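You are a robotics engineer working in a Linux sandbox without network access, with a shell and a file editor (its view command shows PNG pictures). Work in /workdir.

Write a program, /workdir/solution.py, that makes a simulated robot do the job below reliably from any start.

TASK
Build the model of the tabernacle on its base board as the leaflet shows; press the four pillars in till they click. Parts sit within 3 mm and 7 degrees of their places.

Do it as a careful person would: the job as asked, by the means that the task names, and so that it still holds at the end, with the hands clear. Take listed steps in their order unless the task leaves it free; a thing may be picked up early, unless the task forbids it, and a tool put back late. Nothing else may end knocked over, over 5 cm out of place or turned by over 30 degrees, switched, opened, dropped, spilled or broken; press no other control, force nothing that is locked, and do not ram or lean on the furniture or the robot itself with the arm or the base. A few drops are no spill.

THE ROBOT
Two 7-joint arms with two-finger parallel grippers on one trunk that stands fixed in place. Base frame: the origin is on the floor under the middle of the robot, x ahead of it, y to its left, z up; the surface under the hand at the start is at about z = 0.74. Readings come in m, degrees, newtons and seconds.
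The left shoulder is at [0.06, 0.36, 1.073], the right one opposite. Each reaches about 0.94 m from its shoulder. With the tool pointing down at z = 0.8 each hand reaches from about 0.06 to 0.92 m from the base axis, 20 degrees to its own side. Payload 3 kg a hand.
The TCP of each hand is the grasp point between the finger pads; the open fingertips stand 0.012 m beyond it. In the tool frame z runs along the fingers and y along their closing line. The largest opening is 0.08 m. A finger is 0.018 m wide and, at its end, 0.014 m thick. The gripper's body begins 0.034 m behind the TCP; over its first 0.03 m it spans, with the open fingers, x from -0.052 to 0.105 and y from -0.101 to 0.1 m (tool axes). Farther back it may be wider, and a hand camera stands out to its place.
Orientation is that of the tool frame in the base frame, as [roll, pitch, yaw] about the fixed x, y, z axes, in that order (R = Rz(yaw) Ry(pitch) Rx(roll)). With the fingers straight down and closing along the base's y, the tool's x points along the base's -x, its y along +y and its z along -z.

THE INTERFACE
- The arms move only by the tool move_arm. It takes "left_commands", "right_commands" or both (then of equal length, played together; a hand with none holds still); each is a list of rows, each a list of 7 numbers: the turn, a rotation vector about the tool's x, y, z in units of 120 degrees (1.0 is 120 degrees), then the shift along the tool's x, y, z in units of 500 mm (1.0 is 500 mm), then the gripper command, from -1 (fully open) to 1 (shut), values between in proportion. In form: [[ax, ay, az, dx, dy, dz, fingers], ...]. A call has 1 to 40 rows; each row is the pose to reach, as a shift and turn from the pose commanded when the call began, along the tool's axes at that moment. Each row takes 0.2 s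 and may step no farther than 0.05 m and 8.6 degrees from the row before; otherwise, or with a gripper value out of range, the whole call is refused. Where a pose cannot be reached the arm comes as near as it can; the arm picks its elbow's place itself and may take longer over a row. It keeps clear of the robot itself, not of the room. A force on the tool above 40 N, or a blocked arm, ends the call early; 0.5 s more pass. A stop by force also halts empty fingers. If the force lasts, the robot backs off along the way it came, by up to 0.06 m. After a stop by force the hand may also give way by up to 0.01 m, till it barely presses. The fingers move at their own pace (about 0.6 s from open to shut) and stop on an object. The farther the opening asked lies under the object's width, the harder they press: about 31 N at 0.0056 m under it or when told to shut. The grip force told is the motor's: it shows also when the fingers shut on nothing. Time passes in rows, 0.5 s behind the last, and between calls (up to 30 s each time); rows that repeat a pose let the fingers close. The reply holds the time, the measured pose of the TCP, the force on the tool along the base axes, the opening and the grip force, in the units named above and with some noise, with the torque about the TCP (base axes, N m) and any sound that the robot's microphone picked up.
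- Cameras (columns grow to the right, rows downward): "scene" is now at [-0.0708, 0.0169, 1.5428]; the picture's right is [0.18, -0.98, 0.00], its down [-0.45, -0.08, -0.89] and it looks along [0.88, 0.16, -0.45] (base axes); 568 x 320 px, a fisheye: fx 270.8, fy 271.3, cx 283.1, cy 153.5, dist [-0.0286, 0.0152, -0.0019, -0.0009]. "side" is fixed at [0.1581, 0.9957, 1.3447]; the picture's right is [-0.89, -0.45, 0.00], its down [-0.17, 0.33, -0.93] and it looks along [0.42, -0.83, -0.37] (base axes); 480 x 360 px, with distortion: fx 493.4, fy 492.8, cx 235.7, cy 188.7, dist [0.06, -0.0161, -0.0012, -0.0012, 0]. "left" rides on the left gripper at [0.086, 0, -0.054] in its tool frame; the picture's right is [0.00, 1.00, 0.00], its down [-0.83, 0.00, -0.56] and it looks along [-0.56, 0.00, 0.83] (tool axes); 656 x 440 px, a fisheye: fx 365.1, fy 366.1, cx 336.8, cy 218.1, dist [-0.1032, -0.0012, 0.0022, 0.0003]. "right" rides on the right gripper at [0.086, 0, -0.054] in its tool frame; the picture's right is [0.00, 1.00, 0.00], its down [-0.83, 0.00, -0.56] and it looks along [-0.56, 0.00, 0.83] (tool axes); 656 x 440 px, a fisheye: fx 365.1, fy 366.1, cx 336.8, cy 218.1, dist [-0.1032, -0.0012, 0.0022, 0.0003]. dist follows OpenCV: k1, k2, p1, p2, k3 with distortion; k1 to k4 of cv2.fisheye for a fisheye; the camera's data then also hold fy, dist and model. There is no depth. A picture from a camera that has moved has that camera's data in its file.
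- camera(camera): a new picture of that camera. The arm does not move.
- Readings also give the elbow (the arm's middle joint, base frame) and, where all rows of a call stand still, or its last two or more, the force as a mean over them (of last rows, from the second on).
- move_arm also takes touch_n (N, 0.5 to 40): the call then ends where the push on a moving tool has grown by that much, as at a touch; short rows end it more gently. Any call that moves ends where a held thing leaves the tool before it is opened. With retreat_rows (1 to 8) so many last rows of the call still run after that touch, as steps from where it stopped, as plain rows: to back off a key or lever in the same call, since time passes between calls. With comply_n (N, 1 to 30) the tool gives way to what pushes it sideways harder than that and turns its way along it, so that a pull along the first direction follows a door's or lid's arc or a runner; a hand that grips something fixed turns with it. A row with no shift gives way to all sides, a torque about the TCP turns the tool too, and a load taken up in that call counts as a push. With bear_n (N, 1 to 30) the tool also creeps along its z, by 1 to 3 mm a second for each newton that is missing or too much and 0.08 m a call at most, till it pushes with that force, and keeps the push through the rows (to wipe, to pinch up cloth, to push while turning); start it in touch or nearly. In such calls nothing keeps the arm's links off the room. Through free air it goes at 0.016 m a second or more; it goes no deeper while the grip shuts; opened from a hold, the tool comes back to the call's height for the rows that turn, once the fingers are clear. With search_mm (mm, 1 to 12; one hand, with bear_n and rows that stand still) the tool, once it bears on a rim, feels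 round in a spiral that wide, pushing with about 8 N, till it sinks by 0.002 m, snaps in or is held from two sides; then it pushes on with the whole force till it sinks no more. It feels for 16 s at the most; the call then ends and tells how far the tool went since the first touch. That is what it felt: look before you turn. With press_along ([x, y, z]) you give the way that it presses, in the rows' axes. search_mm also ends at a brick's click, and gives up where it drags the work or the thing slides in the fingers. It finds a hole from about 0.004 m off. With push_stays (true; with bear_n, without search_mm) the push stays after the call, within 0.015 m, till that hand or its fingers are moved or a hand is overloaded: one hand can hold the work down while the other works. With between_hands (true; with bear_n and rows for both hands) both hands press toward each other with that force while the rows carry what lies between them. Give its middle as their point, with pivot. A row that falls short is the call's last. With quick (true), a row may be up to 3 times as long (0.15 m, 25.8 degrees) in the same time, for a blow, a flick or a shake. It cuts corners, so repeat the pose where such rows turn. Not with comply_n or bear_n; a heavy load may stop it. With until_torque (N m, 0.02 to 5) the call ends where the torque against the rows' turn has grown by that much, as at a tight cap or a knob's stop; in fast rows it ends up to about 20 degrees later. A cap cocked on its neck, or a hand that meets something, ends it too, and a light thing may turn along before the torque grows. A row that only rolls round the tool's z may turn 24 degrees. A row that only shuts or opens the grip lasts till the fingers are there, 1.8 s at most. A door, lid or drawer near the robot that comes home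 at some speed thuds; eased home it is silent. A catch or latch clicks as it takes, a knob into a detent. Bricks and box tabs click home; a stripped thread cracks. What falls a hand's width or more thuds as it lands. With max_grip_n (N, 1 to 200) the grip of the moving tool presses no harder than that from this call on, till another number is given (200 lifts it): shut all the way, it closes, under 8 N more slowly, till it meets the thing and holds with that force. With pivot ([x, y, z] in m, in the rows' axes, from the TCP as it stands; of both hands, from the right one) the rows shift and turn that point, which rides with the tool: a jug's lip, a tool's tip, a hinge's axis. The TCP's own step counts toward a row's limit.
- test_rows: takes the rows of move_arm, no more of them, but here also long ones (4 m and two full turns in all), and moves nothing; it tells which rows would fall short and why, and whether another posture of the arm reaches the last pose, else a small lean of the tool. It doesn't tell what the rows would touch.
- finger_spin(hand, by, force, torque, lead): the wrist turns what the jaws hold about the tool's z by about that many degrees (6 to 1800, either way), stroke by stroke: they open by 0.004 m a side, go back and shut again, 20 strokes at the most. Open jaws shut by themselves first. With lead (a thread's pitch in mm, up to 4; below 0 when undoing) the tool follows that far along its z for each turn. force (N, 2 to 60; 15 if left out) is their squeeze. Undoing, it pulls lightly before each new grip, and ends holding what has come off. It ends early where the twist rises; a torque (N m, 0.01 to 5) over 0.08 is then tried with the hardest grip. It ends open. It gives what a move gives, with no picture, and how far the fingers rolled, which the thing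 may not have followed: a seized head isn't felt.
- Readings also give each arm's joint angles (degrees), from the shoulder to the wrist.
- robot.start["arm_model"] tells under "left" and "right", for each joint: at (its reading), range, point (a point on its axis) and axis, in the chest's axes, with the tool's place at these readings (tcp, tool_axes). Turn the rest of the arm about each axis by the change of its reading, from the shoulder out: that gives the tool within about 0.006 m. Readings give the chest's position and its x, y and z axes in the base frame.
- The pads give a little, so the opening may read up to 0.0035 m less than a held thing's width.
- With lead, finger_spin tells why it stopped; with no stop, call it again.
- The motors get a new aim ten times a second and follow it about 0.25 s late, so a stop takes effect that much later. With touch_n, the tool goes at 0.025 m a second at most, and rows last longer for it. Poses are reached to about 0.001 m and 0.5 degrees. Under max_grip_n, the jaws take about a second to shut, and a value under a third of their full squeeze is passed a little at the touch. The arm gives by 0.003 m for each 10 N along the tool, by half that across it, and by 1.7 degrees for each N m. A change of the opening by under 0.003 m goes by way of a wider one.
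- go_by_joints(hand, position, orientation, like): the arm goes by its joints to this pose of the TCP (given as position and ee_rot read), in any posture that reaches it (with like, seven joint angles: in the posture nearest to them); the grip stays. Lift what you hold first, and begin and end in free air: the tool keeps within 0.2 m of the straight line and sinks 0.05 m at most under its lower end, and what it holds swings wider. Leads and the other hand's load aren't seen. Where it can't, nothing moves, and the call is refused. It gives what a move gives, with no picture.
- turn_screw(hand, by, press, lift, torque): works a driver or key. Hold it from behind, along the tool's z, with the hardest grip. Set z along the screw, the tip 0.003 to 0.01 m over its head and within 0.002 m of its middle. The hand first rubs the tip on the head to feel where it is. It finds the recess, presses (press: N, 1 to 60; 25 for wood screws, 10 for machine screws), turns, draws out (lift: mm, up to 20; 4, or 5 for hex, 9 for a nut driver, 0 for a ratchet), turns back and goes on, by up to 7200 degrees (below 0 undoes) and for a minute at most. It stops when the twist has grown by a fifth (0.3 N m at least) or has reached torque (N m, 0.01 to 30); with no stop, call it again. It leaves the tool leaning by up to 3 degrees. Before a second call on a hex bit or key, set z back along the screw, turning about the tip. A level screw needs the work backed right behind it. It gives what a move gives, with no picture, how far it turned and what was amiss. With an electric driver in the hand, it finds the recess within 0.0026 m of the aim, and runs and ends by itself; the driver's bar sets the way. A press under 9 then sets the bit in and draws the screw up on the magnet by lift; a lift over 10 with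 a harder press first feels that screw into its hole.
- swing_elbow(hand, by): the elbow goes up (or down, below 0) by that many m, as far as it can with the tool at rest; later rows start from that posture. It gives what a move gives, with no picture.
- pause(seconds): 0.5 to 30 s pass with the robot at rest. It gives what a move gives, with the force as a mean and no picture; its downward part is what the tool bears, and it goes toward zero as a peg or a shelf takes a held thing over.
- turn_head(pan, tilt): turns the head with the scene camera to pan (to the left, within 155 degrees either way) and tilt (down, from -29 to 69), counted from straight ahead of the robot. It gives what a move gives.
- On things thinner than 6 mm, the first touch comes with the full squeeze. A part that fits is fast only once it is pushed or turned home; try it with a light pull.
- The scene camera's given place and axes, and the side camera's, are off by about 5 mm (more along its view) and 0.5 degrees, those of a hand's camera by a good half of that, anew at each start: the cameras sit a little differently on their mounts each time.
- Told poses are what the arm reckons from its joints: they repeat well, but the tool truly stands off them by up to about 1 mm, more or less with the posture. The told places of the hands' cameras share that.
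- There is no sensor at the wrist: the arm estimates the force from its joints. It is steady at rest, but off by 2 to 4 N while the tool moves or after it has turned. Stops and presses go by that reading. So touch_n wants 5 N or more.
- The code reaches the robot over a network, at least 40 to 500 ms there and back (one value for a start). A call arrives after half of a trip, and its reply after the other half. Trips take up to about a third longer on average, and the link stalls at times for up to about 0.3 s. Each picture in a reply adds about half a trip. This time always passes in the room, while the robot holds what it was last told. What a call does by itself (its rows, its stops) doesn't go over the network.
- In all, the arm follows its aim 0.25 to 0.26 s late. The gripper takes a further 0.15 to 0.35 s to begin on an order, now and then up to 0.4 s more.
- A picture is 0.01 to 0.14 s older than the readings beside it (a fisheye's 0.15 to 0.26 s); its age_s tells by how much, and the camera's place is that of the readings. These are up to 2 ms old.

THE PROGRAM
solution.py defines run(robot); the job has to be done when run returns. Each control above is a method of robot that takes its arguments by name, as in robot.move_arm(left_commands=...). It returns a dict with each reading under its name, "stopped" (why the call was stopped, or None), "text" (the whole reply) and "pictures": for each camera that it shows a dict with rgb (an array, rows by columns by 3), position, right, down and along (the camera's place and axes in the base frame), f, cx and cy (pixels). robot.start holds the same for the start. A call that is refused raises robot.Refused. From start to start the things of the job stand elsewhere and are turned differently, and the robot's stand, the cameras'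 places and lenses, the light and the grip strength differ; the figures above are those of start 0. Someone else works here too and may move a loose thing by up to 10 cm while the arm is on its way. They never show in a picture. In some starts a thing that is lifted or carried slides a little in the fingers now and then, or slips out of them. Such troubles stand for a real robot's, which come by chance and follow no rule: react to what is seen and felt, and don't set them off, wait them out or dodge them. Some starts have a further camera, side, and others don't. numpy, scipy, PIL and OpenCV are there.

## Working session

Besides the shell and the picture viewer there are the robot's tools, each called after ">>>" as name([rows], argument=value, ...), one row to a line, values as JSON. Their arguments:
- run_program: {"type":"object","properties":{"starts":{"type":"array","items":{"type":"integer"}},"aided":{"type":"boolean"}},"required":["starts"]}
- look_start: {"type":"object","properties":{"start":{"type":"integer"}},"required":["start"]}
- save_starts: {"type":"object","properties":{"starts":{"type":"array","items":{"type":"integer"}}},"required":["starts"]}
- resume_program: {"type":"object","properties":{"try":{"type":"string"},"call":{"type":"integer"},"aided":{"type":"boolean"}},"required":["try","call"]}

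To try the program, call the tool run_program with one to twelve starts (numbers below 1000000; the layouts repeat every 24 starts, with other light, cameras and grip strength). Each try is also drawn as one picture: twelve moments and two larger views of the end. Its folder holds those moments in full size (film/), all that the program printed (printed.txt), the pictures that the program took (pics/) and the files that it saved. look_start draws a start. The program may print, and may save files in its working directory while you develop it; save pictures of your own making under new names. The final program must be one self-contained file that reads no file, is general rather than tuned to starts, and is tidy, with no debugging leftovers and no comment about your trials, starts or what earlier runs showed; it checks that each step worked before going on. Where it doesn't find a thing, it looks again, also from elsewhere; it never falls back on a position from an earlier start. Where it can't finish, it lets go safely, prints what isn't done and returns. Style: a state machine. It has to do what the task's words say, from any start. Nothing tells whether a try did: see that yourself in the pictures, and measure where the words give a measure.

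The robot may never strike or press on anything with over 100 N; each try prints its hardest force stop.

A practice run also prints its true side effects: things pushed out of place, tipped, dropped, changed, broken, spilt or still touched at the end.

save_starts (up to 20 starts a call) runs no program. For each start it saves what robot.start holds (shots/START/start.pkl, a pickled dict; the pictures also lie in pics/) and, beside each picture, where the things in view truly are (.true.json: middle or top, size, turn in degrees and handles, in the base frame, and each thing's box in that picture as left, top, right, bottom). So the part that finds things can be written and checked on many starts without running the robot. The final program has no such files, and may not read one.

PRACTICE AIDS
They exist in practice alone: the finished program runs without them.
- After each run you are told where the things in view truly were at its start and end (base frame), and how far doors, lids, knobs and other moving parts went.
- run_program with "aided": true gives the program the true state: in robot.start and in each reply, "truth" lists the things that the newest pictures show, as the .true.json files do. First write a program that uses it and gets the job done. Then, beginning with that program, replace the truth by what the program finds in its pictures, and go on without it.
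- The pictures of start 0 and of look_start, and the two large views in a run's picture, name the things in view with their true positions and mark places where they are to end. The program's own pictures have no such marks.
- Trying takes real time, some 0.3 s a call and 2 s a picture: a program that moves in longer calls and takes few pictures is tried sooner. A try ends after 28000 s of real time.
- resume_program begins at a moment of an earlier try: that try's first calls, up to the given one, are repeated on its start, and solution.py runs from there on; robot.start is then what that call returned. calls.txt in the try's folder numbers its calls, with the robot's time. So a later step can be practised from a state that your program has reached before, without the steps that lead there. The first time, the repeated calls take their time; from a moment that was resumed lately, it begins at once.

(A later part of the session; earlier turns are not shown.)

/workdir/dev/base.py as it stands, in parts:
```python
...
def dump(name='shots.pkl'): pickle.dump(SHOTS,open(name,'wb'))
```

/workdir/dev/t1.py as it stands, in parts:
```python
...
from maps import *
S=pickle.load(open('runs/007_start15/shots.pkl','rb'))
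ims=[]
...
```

View /workdir/v/a.png

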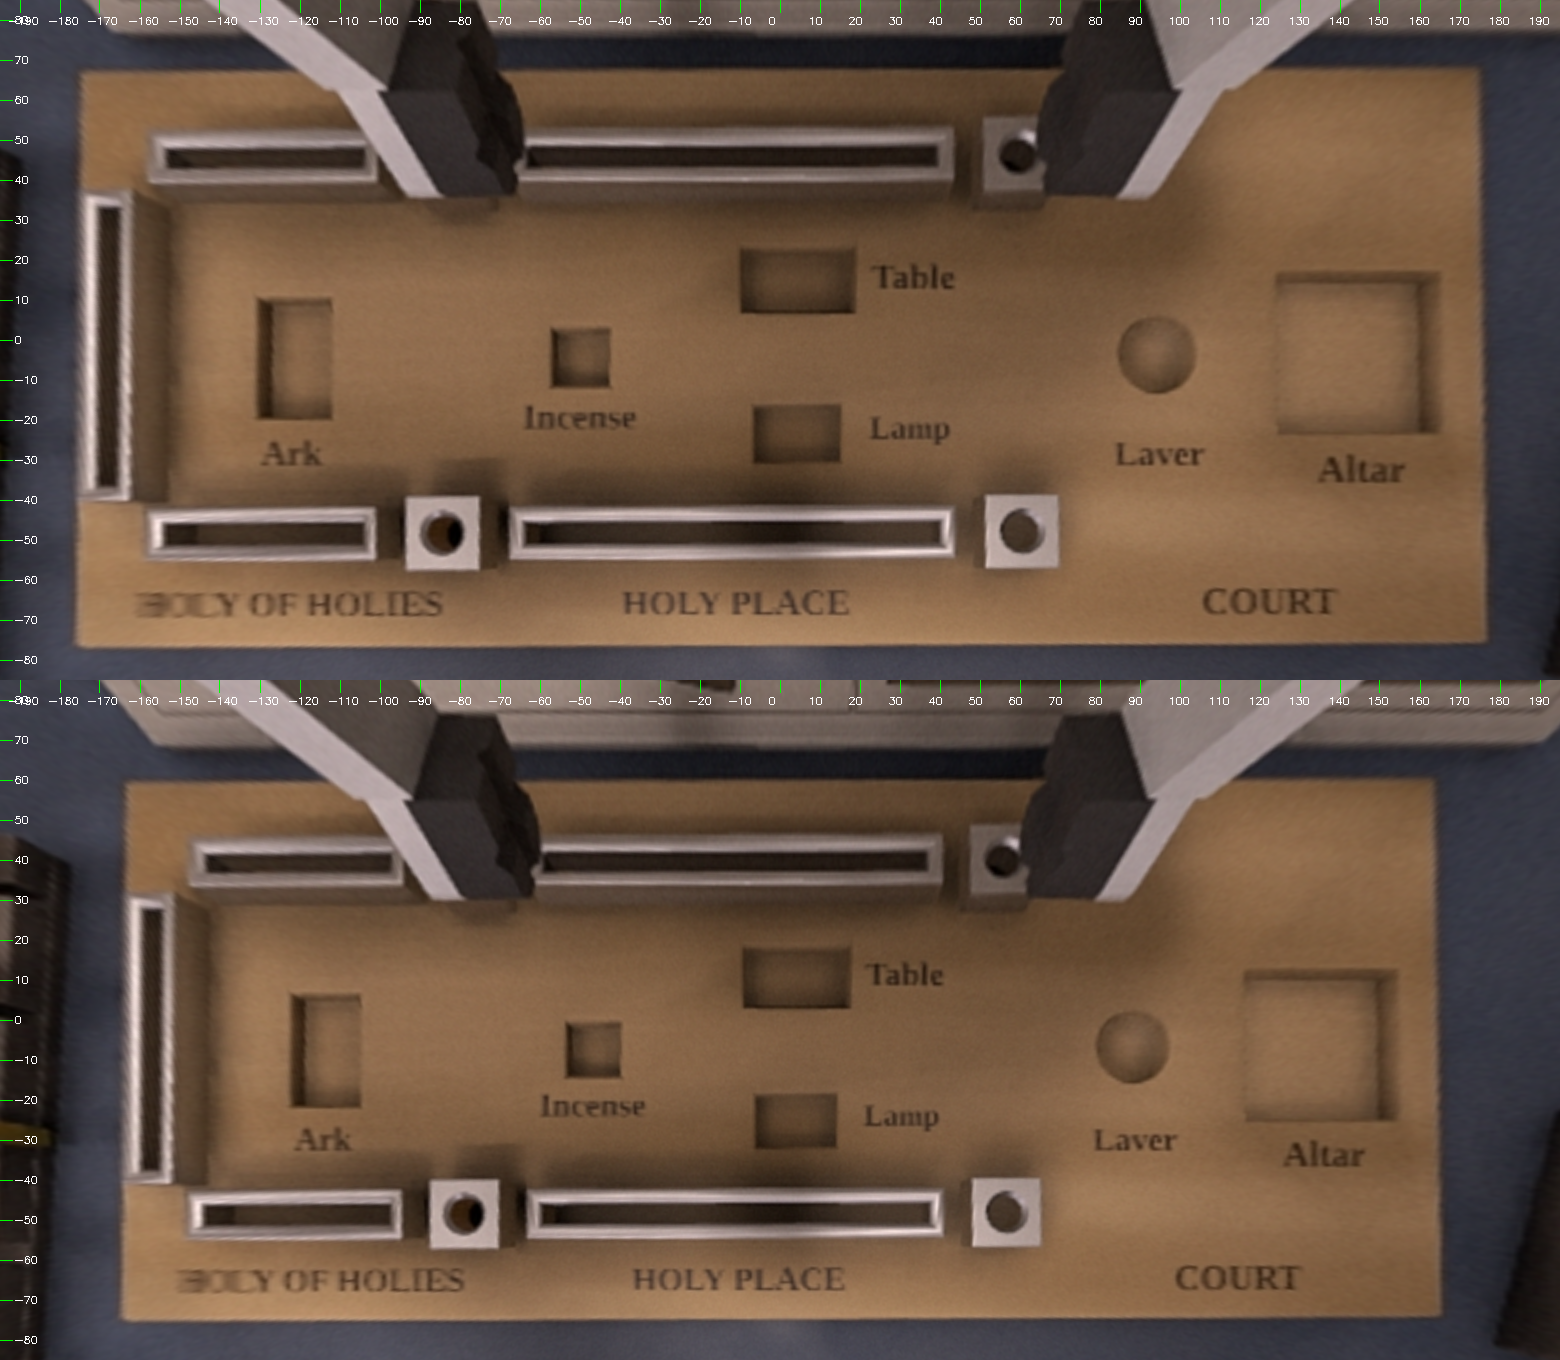

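```bash
mkdir -p /workdir/src; cd /workdir; cat > src/a_geometry.py <<'E'
"""Builds the tabernacle model on its base board with two arms and their hand cameras.

Lengths are in m and angles in degrees, but the kit is described in mm. A pose is a 4 x 4 matrix.
"""
import itertools

import cv2
import numpy as np
from scipy.optimize import linear_sum_assignment
from scipy.spatial.transform import Rotation

MM = 0.001
UP = np.array([0.0, 0.0, 1.0])


# ---------------------------------------------------------------- poses

def shift(x=0.0, y=0.0, z=0.0):
    pose = np.eye(4)
    pose[:3, 3] = x, y, z
    return pose


def turn(axis, degrees):
    c, s = np.cos(np.radians(degrees)), np.sin(np.radians(degrees))
    i, j = {'x': (1, 2), 'y': (2, 0), 'z': (0, 1)}[axis]
    pose = np.eye(4)
    pose[i, i], pose[i, j], pose[j, i], pose[j, j] = c, -s, s, c
    return pose


def upright(x, y, z, yaw):
    return shift(x, y, z) @ turn('z', yaw)


def nudge(six):
    """The pose made by a shift and a rotation vector in degrees."""
    pose = shift(*six[:3])
    pose[:3, :3] = cv2.Rodrigues(np.radians(np.asarray(six[3:], float)))[0]
    return pose


def six_of(pose):
    return np.r_[pose[:3, 3], Rotation.from_matrix(pose[:3, :3]).as_rotvec(degrees=True)]


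def inverse(pose):
    back = np.eye(4)
    back[:3, :3] = pose[:3, :3].T
    back[:3, 3] = -pose[:3, :3].T @ pose[:3, 3]
    return back


def apply(pose, points):
    return np.asarray(points, float) @ pose[:3, :3].T + pose[:3, 3]


def unit(vectors):
    return vectors / (np.linalg.norm(vectors, axis=-1, keepdims=True) + 1e-12)


def yaw_of(pose):
    return np.degrees(np.arctan2(pose[1, 0] - pose[0, 1], pose[0, 0] + pose[1, 1]))


def lean_of(pose):
    return np.degrees(np.arccos(np.clip(pose[2, 2], -1, 1)))


def apart(a, b):
    """Distance and angle between two poses."""
    six = six_of(inverse(a) @ b)
    return np.linalg.norm(six[:3]), np.linalg.norm(six[3:])


# ---------------------------------------------------------------- solids

COLOURS = {
    'unknown': (120, 120, 120), 'table': (85, 100, 130), 'wood': (185, 155, 110), 'recess': (140, 115, 80),
    'silver': (165, 162, 162), 'hole': (45, 38, 32), 'gold': (170, 130, 25), 'bronze': (135, 70, 35),
    'flame': (225, 90, 40), 'water': (70, 135, 185), 'bread': (205, 190, 165), 'grey': (115, 110, 105),
    'coal': (55, 45, 42), 'red': (180, 45, 45), 'purple': (95, 55, 150), 'pad': (50, 50, 50),
    'finger': (180, 180, 185), 'paper': (195, 195, 190), 'hidden': (120, 120, 120)}
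PAINT = {name: index for index, name in enumerate(COLOURS)}


class Solid:
    """A convex body between two rings of corners, given in mm; its side edges may be those of a round surface."""

    def __init__(self, lower, upper, paint, rounded=False):
        lower, upper = np.asarray(lower, float) * MM, np.asarray(upper, float) * MM
        self.lower, self.upper, self.paint, self.rounded = lower, upper, PAINT[paint], rounded
        self.corners = np.r_[lower, upper]
        self.centre = self.corners.mean(0)
        self.radius = np.linalg.norm(self.corners - self.centre, axis=1).max()
        sides = np.cross(np.roll(upper, -1, 0) - lower, upper - np.roll(lower, -1, 0))
        caps = [np.cross(ring - ring.mean(0), np.roll(ring, -1, 0) - ring.mean(0)).sum(0) for ring in (lower, upper)]
        normals, anchors = unit(np.r_[sides, caps]), np.r_[lower, lower[:1], upper[:1]]
        self.normals = normals * np.sign(np.sum(normals * (anchors - self.centre), 1))[:, None]
        self.offsets = np.sum(self.normals * anchors, 1)

    def edges(self):
        """Each edge as its two ends, the normals of its two faces and whether it is only a facet's border."""
        count = len(self.lower)
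        for i in range(count):
            j = (i + 1) % count
            yield self.lower[i], self.lower[j], self.normals[i], self.normals[count], False
            yield self.upper[i], self.upper[j], self.normals[i], self.normals[count + 1], False
            yield self.lower[j], self.upper[j], self.normals[i], self.normals[j], self.rounded


def rectangle(x, y, long, wide, z):
    return [(x + a * long / 2, y + b * wide / 2, z) for a, b in ((-1, -1), (1, -1), (1, 1), (-1, 1))]


def circle(x, y, radius, z, count):
    return [(x + radius * np.cos(a), y + radius * np.sin(a), z) for a in np.arange(count) * 2 * np.pi / count]


def block(x, y, long, wide, z0, z1, paint):
    return [Solid(rectangle(x, y, long, wide, z0), rectangle(x, y, long, wide, z1), paint)]


def lathe(x, y, profile, paint, count=24):
    """A round body from its profile, a list of (radius, height)."""
    rings = [circle(x, y, radius, z, count) for radius, z in profile]
    return [Solid(a, b, paint, True) for a, b in zip(rings, rings[1:]) if a[0][2] != b[0][2]]


def rod(a, b, radius, paint):
    a, b = np.array(a, float), np.array(b, float)
    across = np.linalg.svd((b - a)[None])[2][1:]
    ring = np.array(circle(0, 0, radius, 0, 10))[:, :2] @ across
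    return [Solid(a + ring, b + ring, paint, True)]


def patch(x, y, long, wide, z, paint):
    """The mouth of a pocket, drawn on the face that it is cut into."""
    return block(x, y, long, wide, z - 0.02, z + 0.02, paint)


def spot(x, y, radius, z, paint):
    return lathe(x, y, [(radius, z - 0.02), (radius, z + 0.02)], paint)


class Shape:
    """A rigid body made of solids, with sample points along their edges."""

    def __init__(self, solids, spacing=1.5 * MM):
        self.solids = solids
        self.centres = np.array([solid.centre for solid in solids])
        self.radii = np.array([solid.radius for solid in solids])
        self.corners = np.concatenate([solid.corners for solid in solids])
        self.low, self.high = self.corners.min(0), self.corners.max(0)
        self.centre = (self.low + self.high) / 2
        self.radius = np.linalg.norm(self.corners - self.centre, axis=1).max()
        rows = []
        for index, solid in enumerate(solids):
            for number, (a, b, left, right, facet) in enumerate(solid.edges()):
                length = np.linalg.norm(b - a)
                if length < 0.3 * MM or (solid.radius > 0 and number % 3 == 0 and self.is_flat(solid)):
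                    continue
                count = max(1, round(length / spacing))
                for part in (np.arange(count) + 0.5) / count:
                    rows.append(np.r_[a + part * (b - a), (b - a) / length, left, right, facet,
                                      min(1.0, length / spacing), index, number, part])
        rows = np.array(rows)
        self.points, self.tangents, self.left, self.right = (rows[:, k:k + 3] for k in (0, 3, 6, 9))
        self.facet, self.share = rows[:, 12] > 0, rows[:, 13]
        self.origin = rows[:, 14:]

    @staticmethod
    def is_flat(solid):
        return np.linalg.norm(solid.upper[0] - solid.lower[0]) < 0.1 * MM


class Body:
    """A shape at a pose."""

    def __init__(self, name, shape, pose):
        self.name, self.shape, self.pose = name, shape, pose

    @property
    def centre(self):
        return apply(self.pose, self.shape.centre)

    def at(self, pose):
        return Body(self.name, self.shape, pose)


def cast(eye, rays, bodies):
    """What each ray from the eye meets first: its distance, paint, face normal and the body's index (or -1)."""
    depth, paint = np.full(len(rays), np.inf), np.zeros(len(rays), int)
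    normal, owner = np.zeros((len(rays), 3)), np.full(len(rays), -1)
    for number, body in enumerate(bodies):
        shape, start = body.shape, apply(inverse(body.pose), eye)
        own = rays @ body.pose[:3, :3]
        sight = shape.centre - start
        near = np.flatnonzero(sight @ sight - np.maximum(own @ sight, 0) ** 2 < shape.radius ** 2)
        if not len(near):
            continue
        sights = shape.centres - start
        close = np.sum(sights ** 2, 1) - np.maximum(own[near] @ sights.T, 0) ** 2 < shape.radii ** 2
        for index in np.flatnonzero(close.any(0)):
            solid, some = shape.solids[index], near[close[:, index]]
            slope = own[some] @ solid.normals.T
            reach = (solid.offsets - solid.normals @ start) / np.where(slope == 0, 1e-12, slope)
            entries = np.where(slope < 0, reach, -np.inf)
            enter, leave = entries.max(1), np.where(slope >= 0, reach, np.inf).min(1)
            hit = (enter < leave) & (enter > 0) & (enter < depth[some])
            some = some[hit]
            depth[some], paint[some], owner[some] = enter[hit], solid.paint, number
            normal[some] = solid.normals[entries[hit].argmax(1)] @ body.pose[:3, :3].T
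    return depth, paint, normal, owner
E
cat > src/c_edges.py <<'E'


# ---------------------------------------------------------------- pictures and their edges

class View:
    """A picture of a hand camera, with the hand's pose and opening at that time."""

    def __init__(self, picture, tool, gap, mount):
        self.rgb = np.asarray(picture['rgb'], np.float32)
        self.focal = np.array([picture['f'], picture['fy']])
        self.middle = np.array([picture['cx'], picture['cy']])
        self.angles = np.linspace(0, 1.35, 700)
        self.radii = self.angles * np.polyval(np.r_[picture['dist'][3::-1], 1], self.angles ** 2)
        self.told = shift(*picture['position'])
        self.told[:3, :3] = Rotation.from_matrix(np.c_[picture['right'], picture['down'], picture['along']]).as_matrix()
        self.tool, self.gap = tool, gap
        self.pose = self.told @ mount
        dark = (self.rgb.max(2) < 14).astype(np.uint8)
        rows, columns = np.indices(dark.shape)
        dark &= np.hypot(columns - self.middle[0], rows - self.middle[1]) > 0.45 * dark.shape[1]
        lit = 1 - cv2.morphologyEx(dark, cv2.MORPH_OPEN, np.ones((5, 5), np.uint8))
        self.room = cv2.distanceTransform(np.pad(lit, 1), cv2.DIST_L2, 3)[1:-1, 1:-1]

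    def project_own(self, points):
        aside = np.hypot(points[..., 0], points[..., 1]) + 1e-12
        radius = np.interp(np.arctan2(aside, points[..., 2]), self.angles, self.radii, right=9.0)
        return self.middle + self.focal * points[..., :2] * (radius / aside)[..., None]

    def project(self, points):
        return self.project_own(apply(inverse(self.pose), points))

    def rays(self, pixels):
        flat = (pixels - self.middle) / self.focal
        angle = np.interp(np.linalg.norm(flat, axis=-1), self.radii, self.angles)[..., None]
        return np.concatenate([unit(flat) * np.sin(angle), np.cos(angle)], -1) @ self.pose[:3, :3].T

    def margin(self, pixels):
        """How many pixels each place lies inside the lit picture."""
        return sample(self.room, pixels)

    @property
    def eye(self):
        return self.pose[:3, 3]


def sample(image, pixels):
    """The image's values at pixel places of any array shape; zero outside of it."""
    flat = np.asarray(pixels, np.float32).reshape(-1, 2)
    padded = np.zeros((len(flat) // 512 * 512 + 512, 2), np.float32)
    padded[:len(flat)] = flat
    values = cv2.remap(image, padded.reshape(-1, 512, 2), None, cv2.INTER_LINEAR)
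    return values.reshape(len(padded), -1)[:len(flat)].reshape(np.shape(pixels)[:-1] + image.shape[2:])


def tint(rgb):
    """Colour without brightness, on a scale where a colour cast is only an offset."""
    logs = np.log(np.asarray(rgb, np.float32) + 10)
    return logs - logs.mean(-1, keepdims=True)


TINTS = tint(list(COLOURS.values()))
LIGHTNESS = np.log(np.mean(list(COLOURS.values()), 1))


class Outline:
    """The edge points of a body that a view should show, and where the picture does show them."""

    def __init__(self, view, body, others):
        self.view, shape = view, body.shape
        sight = shape.points - apply(inverse(body.pose), view.eye)
        left, right = np.sum(sight * shape.left, 1) < 0, np.sum(sight * shape.right, 1) < 0
        index = np.flatnonzero(np.where(shape.facet, left != right, left | right))
        points = apply(body.pose, shape.points[index])
        pixels = view.project(points)
        along = view.project(points + shape.tangents[index] @ body.pose[:3, :3].T * MM) - pixels
        keep = (view.margin(pixels) > 5) & (np.linalg.norm(along, axis=1) > 0.25)
        index, points, pixels, along = index[keep], points[keep], pixels[keep], along[keep]
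        across = unit(along) @ np.array([[0.0, 1.0], [-1.0, 0.0]])
        probes = pixels + np.array([-1.6, -0.3, 0.3, 1.6])[:, None, None] * across
        depth, paint, normal, owner = (a.reshape((4, len(index)) + a.shape[1:]) for a in cast(
            view.eye, view.rays(probes.reshape(-1, 2)), [body] + others))
        behind = depth[1:3] - np.linalg.norm(points - view.eye, axis=1)
        seen = (behind.min(0) > -0.8 * MM) & ((np.abs(behind) < 1.5 * MM) & (owner[1:3] == 0)).any(0)
        seen &= (paint != PAINT['hidden']).all(0) & (paint[0] == paint[1]) & (paint[2] == paint[3])
        crease = (np.sum(normal[1] * normal[2], 1) < 0.6) & (np.sum(normal[0] * normal[3], 1) < 0.6)
        keep = seen & ((paint[1] != paint[2]) | crease)
        self.index, self.across, self.paints = index[keep], across[keep], paint[1:3, keep]
        self.points = shape.points[self.index]
        self.contrast = TINTS[self.paints[1]] - TINTS[self.paints[0]]
        self.coloured = (np.linalg.norm(self.contrast, axis=1) > 0.2) & (self.paints > 0).all(0)
        self.worth = shape.share[self.index] * np.minimum(1, np.linalg.norm(along[keep], axis=1) / 2)
        self.worth *= np.where(self.paints[0] == self.paints[1], 0.25, 1.0)
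        self.found, self.weight = pixels[keep], np.zeros(len(self.index))

    def search(self, pose, reach):
        """Looks across each edge, with the body at this pose, for the likeliest step in colour within reach pixels."""
        if not len(self.index):
            return self
        pixels = self.view.project(apply(pose, self.points))
        steps = np.arange(-np.ceil(reach) - 3, np.ceil(reach) + 3.1, 0.5)
        line = pixels[:, None] + steps[:, None] * self.across[:, None]
        along = (self.across @ np.array([[0.0, 1.0], [-1.0, 0.0]]))[:, None]
        rgb = sum(sample(self.view.rgb, line + k * along) for k in (-1.2, 0, 1.2)) / 3
        before, after = (rgb[:, :-12] + rgb[:, 2:-10]) / 2, (rgb[:, 10:-2] + rgb[:, 12:]) / 2
        slope = (rgb[:, 7:-5] + rgb[:, 8:-4] - rgb[:, 4:-8] - rgb[:, 5:-7]) / 2
        steps, size = steps[6:-6], np.linalg.norm(self.contrast, axis=1)[:, None]
        match = np.einsum('nkc,nc->nk', tint(after) - tint(before), unit(self.contrast)) / (0.6 * size + 1e-6)
        lighter = (LIGHTNESS[self.paints[1]] - LIGHTNESS[self.paints[0]])[:, None] * (self.paints > 0).all(0)[:, None]
        plain = np.where((np.abs(lighter) > 0.2) & (lighter * slope.sum(2) < 0), 0.1, 1.0)
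        gate = np.where(self.coloured[:, None], np.clip(match, 0, 1) ** 2, plain)
        steep = np.linalg.norm(slope, axis=2)
        strength = np.minimum(steep / (rgb.mean((1, 2))[:, None] + 25), 0.5) ** 0.5 * gate
        peak = (steep >= np.roll(steep, 1, 1)) & (steep >= np.roll(steep, -1, 1)) & (steep > 5)
        peak[:, [0, -1]] = False
        score = peak * strength * np.exp(-0.5 * (steps / reach) ** 2) * (self.view.margin(line[:, 6:-6]) > 4)
        rows, best = np.arange(len(score)), np.clip(score.argmax(1), 1, len(steps) - 2)
        a, b, c = (steep[rows, best + k] for k in (-1, 0, 1))
        offset = steps[best] + 0.5 * np.clip((a - c) / (2 * (a - 2 * b + c) - 1e-6), -0.5, 0.5)
        self.found = pixels + offset[:, None] * self.across
        self.weight = self.worth * np.clip((strength[rows, best] * peak[rows, best] - 0.1) / 0.35, 0, 1)
        return self

    def misses(self, in_camera):
        """How many pixels each found edge lies from the model's, with the body at this pose in the camera's frame."""
        return np.sum((self.view.project_own(apply(in_camera, self.points)) - self.found) * self.across, 1)


def settle(misses, weights, x, spread, scale, rounds=3):
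    """Robust least squares: minimises the weighted misses, with a prior of the given spread around zero."""
    x, spread = np.array(x, float), np.asarray(spread, float)
    steps = np.minimum(spread, 1.0) * 1e-3
    for _ in range(rounds):
        now = misses(x)
        slopes = np.array([(misses(x + step) - now) / step.sum() for step in np.diag(steps)]).T * spread
        robust = weights / (1 + (now / scale) ** 2) ** 2
        normal = slopes.T @ (slopes * robust[:, None]) + np.eye(len(x))
        x -= spread * np.linalg.solve(normal, slopes.T @ (robust * now) + x / spread)
    return x, spread * np.sqrt(np.diag(np.linalg.inv(normal)))
E
cat > dev/models0.py <<'E'
def m_board(d):
    H=d['H']; T=d['T']
    s=block(0,0,364,150,0,H,'wood')
    s+=patch(d['ark'],0,d['arkw'],d['arkl'],H,'recess')+patch(d['inc'],0,d['incw'],d['incw'],H,'recess')
    s+=patch(d['tab'],d['tabv'],d['tabl'],d['tabw'],H,'recess')+patch(d['lam'],d['lamv'],d['laml'],d['lamw'],H,'recess')
    s+=spot(d['lav'],0,d['lavr'],H,'recess')+patch(d['alt'],0,d['altw'],d['altw'],H,'recess')
    for v in (-1,1):
        for u,l,il in ((d['su'],d['sl'],d['sil']),(d['lu'],d['ll'],d['lil'])):
            s+=block(u,v*d['v'],l,d['w'],H,T,'silver')+patch(u,v*d['v'],il,d['iw'],T+d['iz'],'hole')
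        for u in (d['p1'],d['p2']):
            s+=block(u,v*d['pv'],d['pw'],d['pw'],H,d['PT'],'silver')+spot(u,v*d['pv'],d['pr'],d['PT'],'hole')
    s+=block(d['eu'],0,d['w'],d['el'],H,T,'silver')+patch(d['eu'],0,d['iw'],d['eil'],T+d['iz'],'hole')
    return s
D_board=dict(H=18,T=30,PT=30,ark=-126,arkw=19.6,arkl=31,inc=-52,incw=15.5,tab=4,tabv=20,tabl=30,tabw=16.6,lam=4,lamv=-19.5,laml=22.5,lamw=15,lav=97,lavr=10,alt=149.3,altw=42,
  su=-125.5,sl=55,sil=48,lu=-11.7,ll=107.5,lil=100,v=46,w=13,iw=6,iz=0,p1=-82,p2=58,pv=46,pw=18,pr=5.5,eu=-163,el=75,eil=68)
def fingers(view):
    out=[]
    for sg in (-1,1):
        g=view.gap*500
        s=block(0,sg*(g+7),22,20,-12,14,'hidden')+block(0,sg*(g+14),26,32,-40,-8,'hidden')
        out+=s
    out+=block(0,0,50,210,-100,-32,'hidden')
    return Body('hand',Shape(out,0.05),view.tool)
TABLE=Body('table',Shape(block(800,-180,600,900,700,740,'table'),1.0),np.eye(4))
E
cat > dev/lib.py <<'E'
import glob,pickle,os,time
_root=os.path.dirname(os.path.dirname(os.path.abspath(__file__)))
for _f in sorted(glob.glob(_root+'/src/*.py')): exec(compile(open(_f).read(),_f,'exec'))
np.set_printoptions(precision=3, suppress=True, linewidth=200)
def pose_of(p,R):
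    T=np.eye(4); T[:3,:3]=R; T[:3,3]=p; return T
def view_of(s,mount=np.eye(4)): return View(s['pic'],pose_of(s['p'],s['R']),s.get('gap',0.08),mount)
def draw(view,outs,poses,sc=2.5,crop=None,gain=1.2):
    im=np.clip(view.rgb*gain,0,255).astype(np.uint8)[...,::-1]
    x0,y0=0,0
    if crop is not None:
        x0,y0,x1,y1=crop; im=cv2.copyMakeBorder(im,300,300,300,300,0)[y0+300:y1+300,x0+300:x1+300]
    im=cv2.resize(im,None,fx=sc,fy=sc,interpolation=cv2.INTER_CUBIC)
    for o,P in zip(outs,poses):
        if not len(o.index): continue
        px=view.project(apply(P,o.points)); m=o.misses(inverse(view.pose)@P)
        for p,w,mm in zip(px,o.weight,m):
            c=(0,255,0) if (w>0 and abs(mm)<1) else (0,0,255)
            cv2.circle(im,tuple(int(round(v*16)) for v in (p-[x0,y0]+0.5)*sc-0.5),16,c,-1,cv2.LINE_AA,4)
    return im
def tile(ims,cols):
    h=max(i.shape[0] for i in ims); w=max(i.shape[1] for i in ims); rows=-(-len(ims)//cols)
    M=np.zeros((rows*h,cols*w,3),np.uint8)
    for k,i in enumerate(ims): M[(k//cols)*h:(k//cols)*h+i.shape[0],(k%cols)*w:(k%cols)*w+i.shape[1]]=i
    return M
def repoint(solids,origin):
    # sample points of a re-dimensioned shape
    E=[[(a,b) for a,b,*_ in s.edges()] for s in solids]
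    A=np.array([E[int(i)][int(n)][0] for i,n,_ in origin]); B=np.array([E[int(i)][int(n)][1] for i,n,_ in origin])
    return A+(B-A)*origin[:,2:3]
E
cat > dev/fitboard.py <<'E'
import sys; sys.path.insert(0,'dev')
from lib import *
exec(open('dev/models0.py').read())
S=[s for s in pickle.load(open('runs/007_start15/shots.pkl','rb')) if s['tag'][0]=='board']
V=[view_of(s) for s in S]; side=[int(s['side']=='left') for s in S]
D=dict(D_board); keys=[k for k in D if k!='iz']; nk=len(keys)
B0=upright(0.76,-0.167,0.74,-90)
n=len(V)
x=np.zeros(4+12+6*n+nk)
def unpack(x):
    B=B0@upright(*x[:4]); M=[nudge(x[4:10]),nudge(x[10:16])]
    return B,[V[i].told@M[side[i]]@nudge(x[16+6*i:22+6*i]) for i in range(n)]
for it,(reach,free) in enumerate([(14,0),(10,0),(6,1),(4,1),(3,1),(2,1),(2,1)]):
    t=time.time()
    D={**D_board,**{k:D_board[k]+x[16+6*n+j] for j,k in enumerate(keys)}}
    sh=Shape(m_board(D),2.5*MM); B,C=unpack(x)
    dP=np.array([(repoint(m_board({**D,k:D[k]+0.1}),sh.origin)-sh.points)/0.1 for k in keys]); d0=x[16+6*n:].copy()
    O=[]
    for v,c in zip(V,C):
        v.pose=c; O.append(Outline(v,Body('b',sh,B),[TABLE,fingers(v)]).search(B,reach))
    def mis(x):
        B,C=unpack(x); P=sh.points+np.tensordot(x[16+6*n:]-d0,dP,1); r=[]
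        for o,c in zip(O,C):
            o.points=P[o.index]; r.append(o.misses(inverse(c)@B))
        return np.concatenate(r)
    w=np.concatenate([o.weight for o in O])
    sp=np.r_[.01,.01,.003,2,[.003]*3,[.5]*3,[.003]*3,[.5]*3,np.tile([.0005]*3+[.1]*3,n),[2 if free else 1e-3]*nk]
    x,sd=settle(mis,w*0.5,x,sp,max(0.7,reach/3))
    r=mis(x); print(it,len(r),'inl %.2f'%np.mean((np.abs(r)<1)&(w>0)),'med %.2f'%np.median(np.abs(r[w>0])),x[:4]*[1e3,1e3,1e3,1],x[4:10]*[1e3,1e3,1e3,1,1,1],x[10:16]*[1e3,1e3,1e3,1,1,1],'%.1fs'%(time.time()-t))
print({k:round(float(D_board[k]+x[16+6*n+j]),2) for j,k in enumerate(keys)})
print(x[16:16+6*n].reshape(n,6)*[1e3,1e3,1e3,1,1,1])
B,C=unpack(x)
for v,c in zip(V,C): v.pose=c
cv2.imwrite('v/a.png',tile([draw(V[i],[O[i]],[B],2.4,(0,50,656,350)) for i in (0,8)],1))
pickle.dump(dict(right=nudge(x[4:10]),left=nudge(x[10:16]),B=B),open('dev/cal15.pkl','wb'))
E
python3 dev/fitboard.py
```

```text
0 26944 inl 0.34 med 1.57 [-0.102 -0.246  1.185  0.073] [ 0.675  4.012 -4.382  0.31  -0.146 -0.026] [-0.936  2.194 -0.699  0.292  0.177 -0.061] 2.8s
1 26438 inl 0.46 med 1.02 [-0.439 -0.03   0.354  0.153] [ 0.021  2.93  -4.315 -0.145  0.13   0.118] [-1.076  1.831 -0.064  0.319  0.28  -0.097] 2.6s
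2 26688 inl 0.73 med 0.34 [-0.172  0.103  2.764  0.111] [ 0.02   1.483 -3.954 -0.617  0.069  0.086] [-0.108 -0.186  0.769 -0.103  0.068 -0.088] 2.5s
3 26525 inl 0.76 med 0.29 [-0.18   0.149  2.792  0.108] [ 0.059  1.437 -3.885 -0.625  0.062  0.085] [ 0.016 -0.33   0.9   -0.126  0.042 -0.081] 2.5s
4 26511 inl 0.77 med 0.27 [-0.198  0.165  2.743  0.111] [ 0.081  1.443 -3.849 -0.616  0.062  0.08 ] [ 0.046 -0.361  0.943 -0.124  0.037 -0.083] 2.5s
5 26508 inl 0.77 med 0.25 [-0.217  0.168  2.689  0.109] [ 0.109  1.45  -3.817 -0.606  0.059  0.074] [ 0.077 -0.392  0.989 -0.122  0.03  -0.081] 2.5s
6 26506 inl 0.77 med 0.25 [-0.219  0.169  2.676  0.111] [ 0.109  1.446 -3.808 -0.605  0.06   0.072] [ 0.075 -0.4    0.996 -0.121  0.031 -0.083] 2.4s
{'H': 16.09, 'T': 25.61, 'PT': 26.76, 'ark': -126.05, 'arkw': 19.49, 'arkl': 31.42, 'inc': -51.93, 'incw': 15.28, 'tab': 4.51, 'tabv': 19.7, 'tabl': 30.22, 'tabw': 17.45, 'lam': 4.05, 'lamv': -20.14, 'laml': 23.3, 'lamw': 15.32, 'lav': 97.36, 'lavr': 10.21, 'alt': 149.73, 'altw': 42.37, 'su': -126.02, 'sl': 56.14, 'sil': 48.85, 'lu': -11.81, 'll': 108.37, 'lil': 100.88, 'v': 46.02, 'w': 12.4, 'iw': 5.53, 'p1': -81.9, 'p2': 58.19, 'pv': 46.05, 'pw': 17.67, 'pr': 5.37, 'eu': -164.09, 'el': 75.3, 'eil': 68.6}
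[[ 0.204 -0.148  0.014 -0.047 -0.028  0.003]
 [ 0.144  0.055 -0.149 -0.016 -0.009  0.035]
 [ 0.166  0.066  0.263 -0.021 -0.031  0.03 ]
 [ 0.162  0.191  0.046  0.001 -0.047  0.032]
 [-0.499 -0.026  0.222 -0.001 -0.098  0.028]
 [-0.192 -0.045 -0.189 -0.033  0.054 -0.009]
 [-0.146  0.015 -0.16   0.007  0.032 -0.01 ]
 [-0.124 -0.451 -0.515 -0.049  0.017 -0.056]
 [ 0.323  0.22   0.219  0.008  0.019 -0.003]
 [-0.072  0.298  0.368  0.075  0.03  -0.01 ]
 [-0.12   0.344 -0.068  0.076  0.019 -0.016]
 [ 0.082 -0.142  0.318 -0.007 -0.017 -0.011]
 [-0.042  0.014 -0.255  0.006  0.031 -0.005]
 [ 0.117 -0.351 -0.22  -0.023  0.031 -0.007]
 [-0.588 -0.143 -0.084  0.007 -0.066  0.007]
 [ 0.462  0.547  0.264 -0.067  0.029 -0.004]
 [ 0.99   0.16   0.114 -0.045  0.137  0.011]
 [-0.261  0.09   0.387 -0.019  0.018 -0.006]
 [-0.601 -0.664 -0.654  0.119 -0.116 -0.011]]
```

View /workdir/v/a.png

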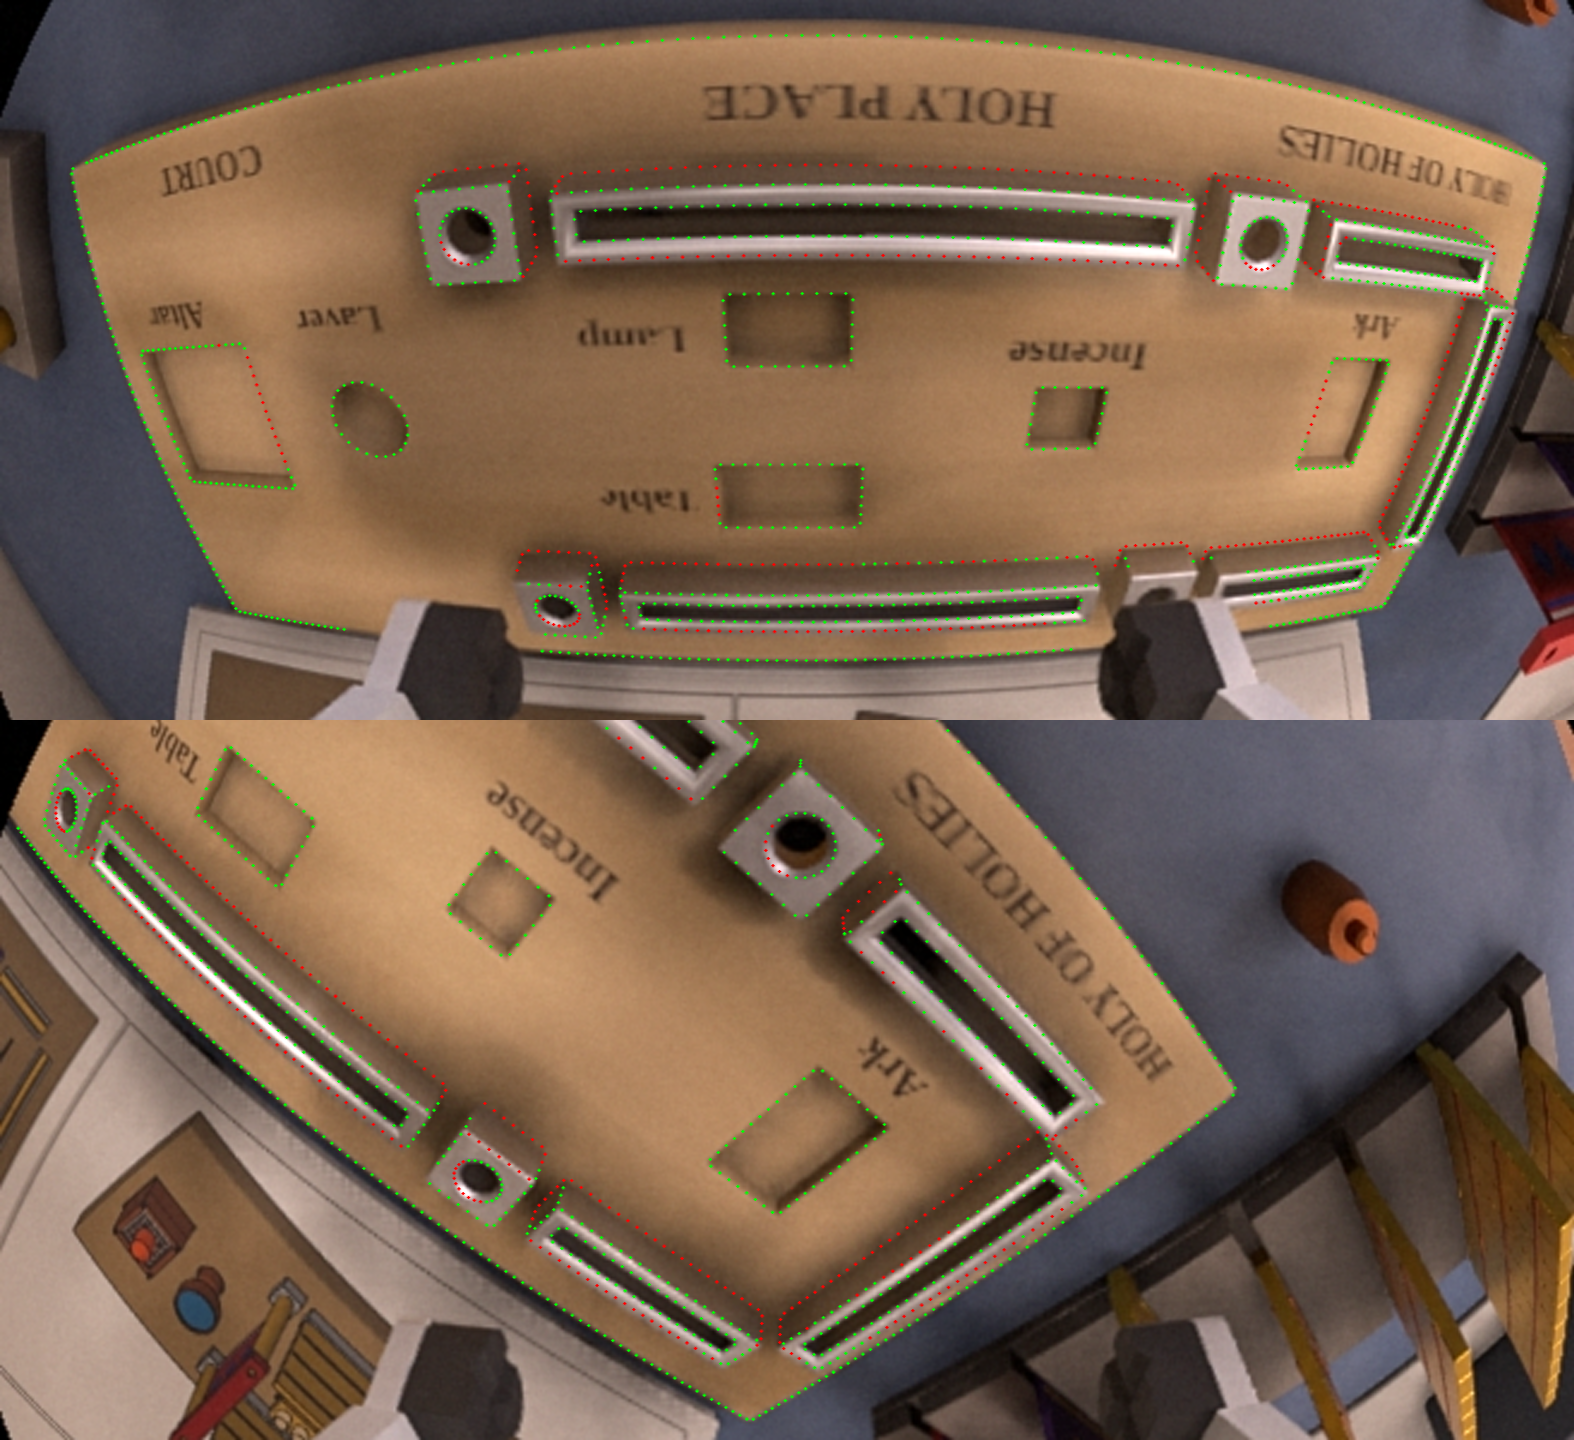

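```bash
cd /workdir; python3 - <<'E'
import re
s=open('src/c_edges.py').read()
old=s[s.index("        probes = pixels + np.array([-1.6"):s.index("        self.points = shape.points[self.index]")]
new='''        probes = view.rays(pixels + np.array([-1.6, -0.3, 0.3, 1.6])[:, None, None] * across).reshape(-1, 3)
        depth, paint, normal, owner = (a.reshape((5, len(index)) + a.shape[1:]) for a in cast(
            view.eye, np.r_[probes, unit(points - view.eye)], [body] + others))
        seen = (depth[4] > np.linalg.norm(points - view.eye, axis=1) - 0.4 * MM) & (owner[1:3] == 0).any(0)
        seen &= (paint != PAINT['hidden']).all(0) & (paint[0] == paint[1]) & (paint[2] == paint[3])
        crease = (np.sum(normal[1] * normal[2], 1) < 0.6) & (np.sum(normal[0] * normal[3], 1) < 0.6)
        keep = seen & ((paint[1] != paint[2]) | crease)
        self.index, self.across, self.paints = index[keep], across[keep], paint[1:3, keep]
'''
s=s.replace(old,new); open('src/c_edges.py','w').write(s)
E
cat >> dev/models0.py <<'E'
def frame(x,y,L,W,l,w,l2,w2,z0,z1,paint):
    # four walls between the outer L x W and an inner l x w (at z0) .. l2 x w2 (at z1)
    o0,o1,i0,i1=rectangle(x,y,L,W,z0),rectangle(x,y,L,W,z1),rectangle(x,y,l,w,z0),rectangle(x,y,l2,w2,z1)
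    return [Solid([o0[k-1],o0[k],i0[k],i0[k-1]],[o1[k-1],o1[k],i1[k],i1[k-1]],paint) for k in range(4)]
def m_board(d):
    H=d['H']; T=d['T']; C=d['C']
    s=block(0,0,364,150,0,H,'wood')
    s+=patch(d['ark'],0,d['arkw'],d['arkl'],H,'recess')+patch(d['inc'],0,d['incw'],d['incw'],H,'recess')
    s+=patch(d['tab'],d['tabv'],d['tabl'],d['tabw'],H,'recess')+patch(d['lam'],d['lamv'],d['laml'],d['lamw'],H,'recess')
    s+=spot(d['lav'],0,d['lavr'],H,'recess')+patch(d['alt'],0,d['altw'],d['altw'],H,'recess')
    def slot(u,v,L,W,l,w): return block(u,v,L,W,H,C,'hidden')+patch(u,v,l,w,C,'hole')+frame(u,v,L,W,l,w,l+3,w+3,C,T,'silver')
    for v in (-1,1):
        for u,l,il in ((d['su'],d['sl'],d['sil']),(d['lu'],d['ll'],d['lil'])):
            s+=slot(u,v*d['v'],l,d['w'],il,d['iw'])
        for u in (d['p1'],d['p2']):
            s+=block(u,v*d['pv'],d['pw'],d['pw'],H,d['PT']-0.02,'recess')+patch(u,v*d['pv'],d['pw'],d['pw'],d['PT'],'silver')
    s+=slot(d['eu'],0,d['w'],d['el'],d['iw'],d['eil'])
    return s
D_board={'H': 19, 'T': 29.5,'C':28, 'PT': 29.5, 'ark': -126.05, 'arkw': 19.49, 'arkl': 31.42, 'inc': -51.93, 'incw': 15.28, 'tab': 4.51, 'tabv': 19.7, 'tabl': 30.22, 'tabw': 17.45, 'lam': 4.05, 'lamv': -20.14, 'laml': 23.3, 'lamw': 15.32, 'lav': 97.36, 'lavr': 10.21, 'alt': 149.73, 'altw': 42.37, 'su': -126.02, 'sl': 56.14, 'sil': 48.85, 'lu': -11.81, 'll': 108.37, 'lil': 100.88, 'v': 46.02, 'w': 12.4, 'iw': 5.53, 'p1': -81.9, 'p2': 58.19, 'pv': 46.05, 'pw': 17.67, 'eu': -164.09, 'el': 75.3, 'eil': 68.6}
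E
python3 dev/fitboard.py | cut -c1-900 | head -9
```

```text
0 28652 inl 0.68 med 0.48 [-0.131  0.117  0.727  0.151] [-0.034  2.472 -4.685 -0.366  0.068  0.052] [-0.14   0.659 -0.273  0.044  0.042 -0.151] 3.3s
1 28144 inl 0.81 med 0.38 [-0.102  0.187  1.2    0.137] [-0.017  2.346 -5.114 -0.545  0.062  0.065] [-0.088  0.909 -0.547  0.02   0.028 -0.139] 3.3s
2 28079 inl 0.86 med 0.25 [-0.166  0.164  2.913  0.096] [ 0.004  1.487 -4.119 -0.648  0.072  0.098] [ 0.077 -0.153  0.574 -0.115  0.023 -0.068] 3.3s
3 28270 inl 0.87 med 0.24 [-0.181  0.149  2.905  0.093] [ 0.019  1.497 -4.091 -0.636  0.069  0.097] [ 0.075 -0.163  0.609 -0.11   0.022 -0.065] 3.1s
4 27906 inl 0.88 med 0.22 [-0.187  0.146  2.87   0.088] [ 0.04   1.474 -4.019 -0.628  0.064  0.099] [ 0.082 -0.223  0.698 -0.113  0.02  -0.059] 3.2s
5 28060 inl 0.88 med 0.21 [-0.193  0.149  2.865  0.084] [ 0.052  1.479 -4.014 -0.627  0.063  0.1  ] [ 0.085 -0.221  0.74  -0.11   0.02  -0.056] 3.2s
6 28637 inl 0.88 med 0.21 [-0.182  0.152  2.889  0.084] [ 0.055  1.496 -4.047 -0.63   0.062  0.099] [ 0.096 -0.183  0.721 -0.106  0.017 -0.058] 3.2s
{'H': 16.15, 'T': 26.96, 'C': 25.56, 'PT': 26.48, 'ark': -126.05, 'arkw': 19.51, 'arkl': 31.5, 'inc': -51.94, 'incw': 15.27, 'tab': 4.52, 'tabv': 19.67, 'tabl': 30.2, 'tabw': 17.45, 'lam': 4.06, 'lamv': -20.18, 'laml': 23.32, 'lamw': 15.31, 'lav': 97.39, 'lavr': 10.22, 'alt': 149.77, 'altw': 42.37, 'su': -125.99, 'sl': 55.67, 'sil': 48.9, 'lu': -11.83, 'll': 107.64, 'lil': 100.96, 'v': 46.06, 'w': 12.51, 'iw': 5.55, 'p1': -81.92, 'p2': 58.23, 'pv': 46.06, 'pw': 17.81, 'eu': -164.1, 'el': 75.25, 'eil': 68.7}
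[[ 0.261 -0.113 -0.035 -0.024 -0.044 -0.002]
```

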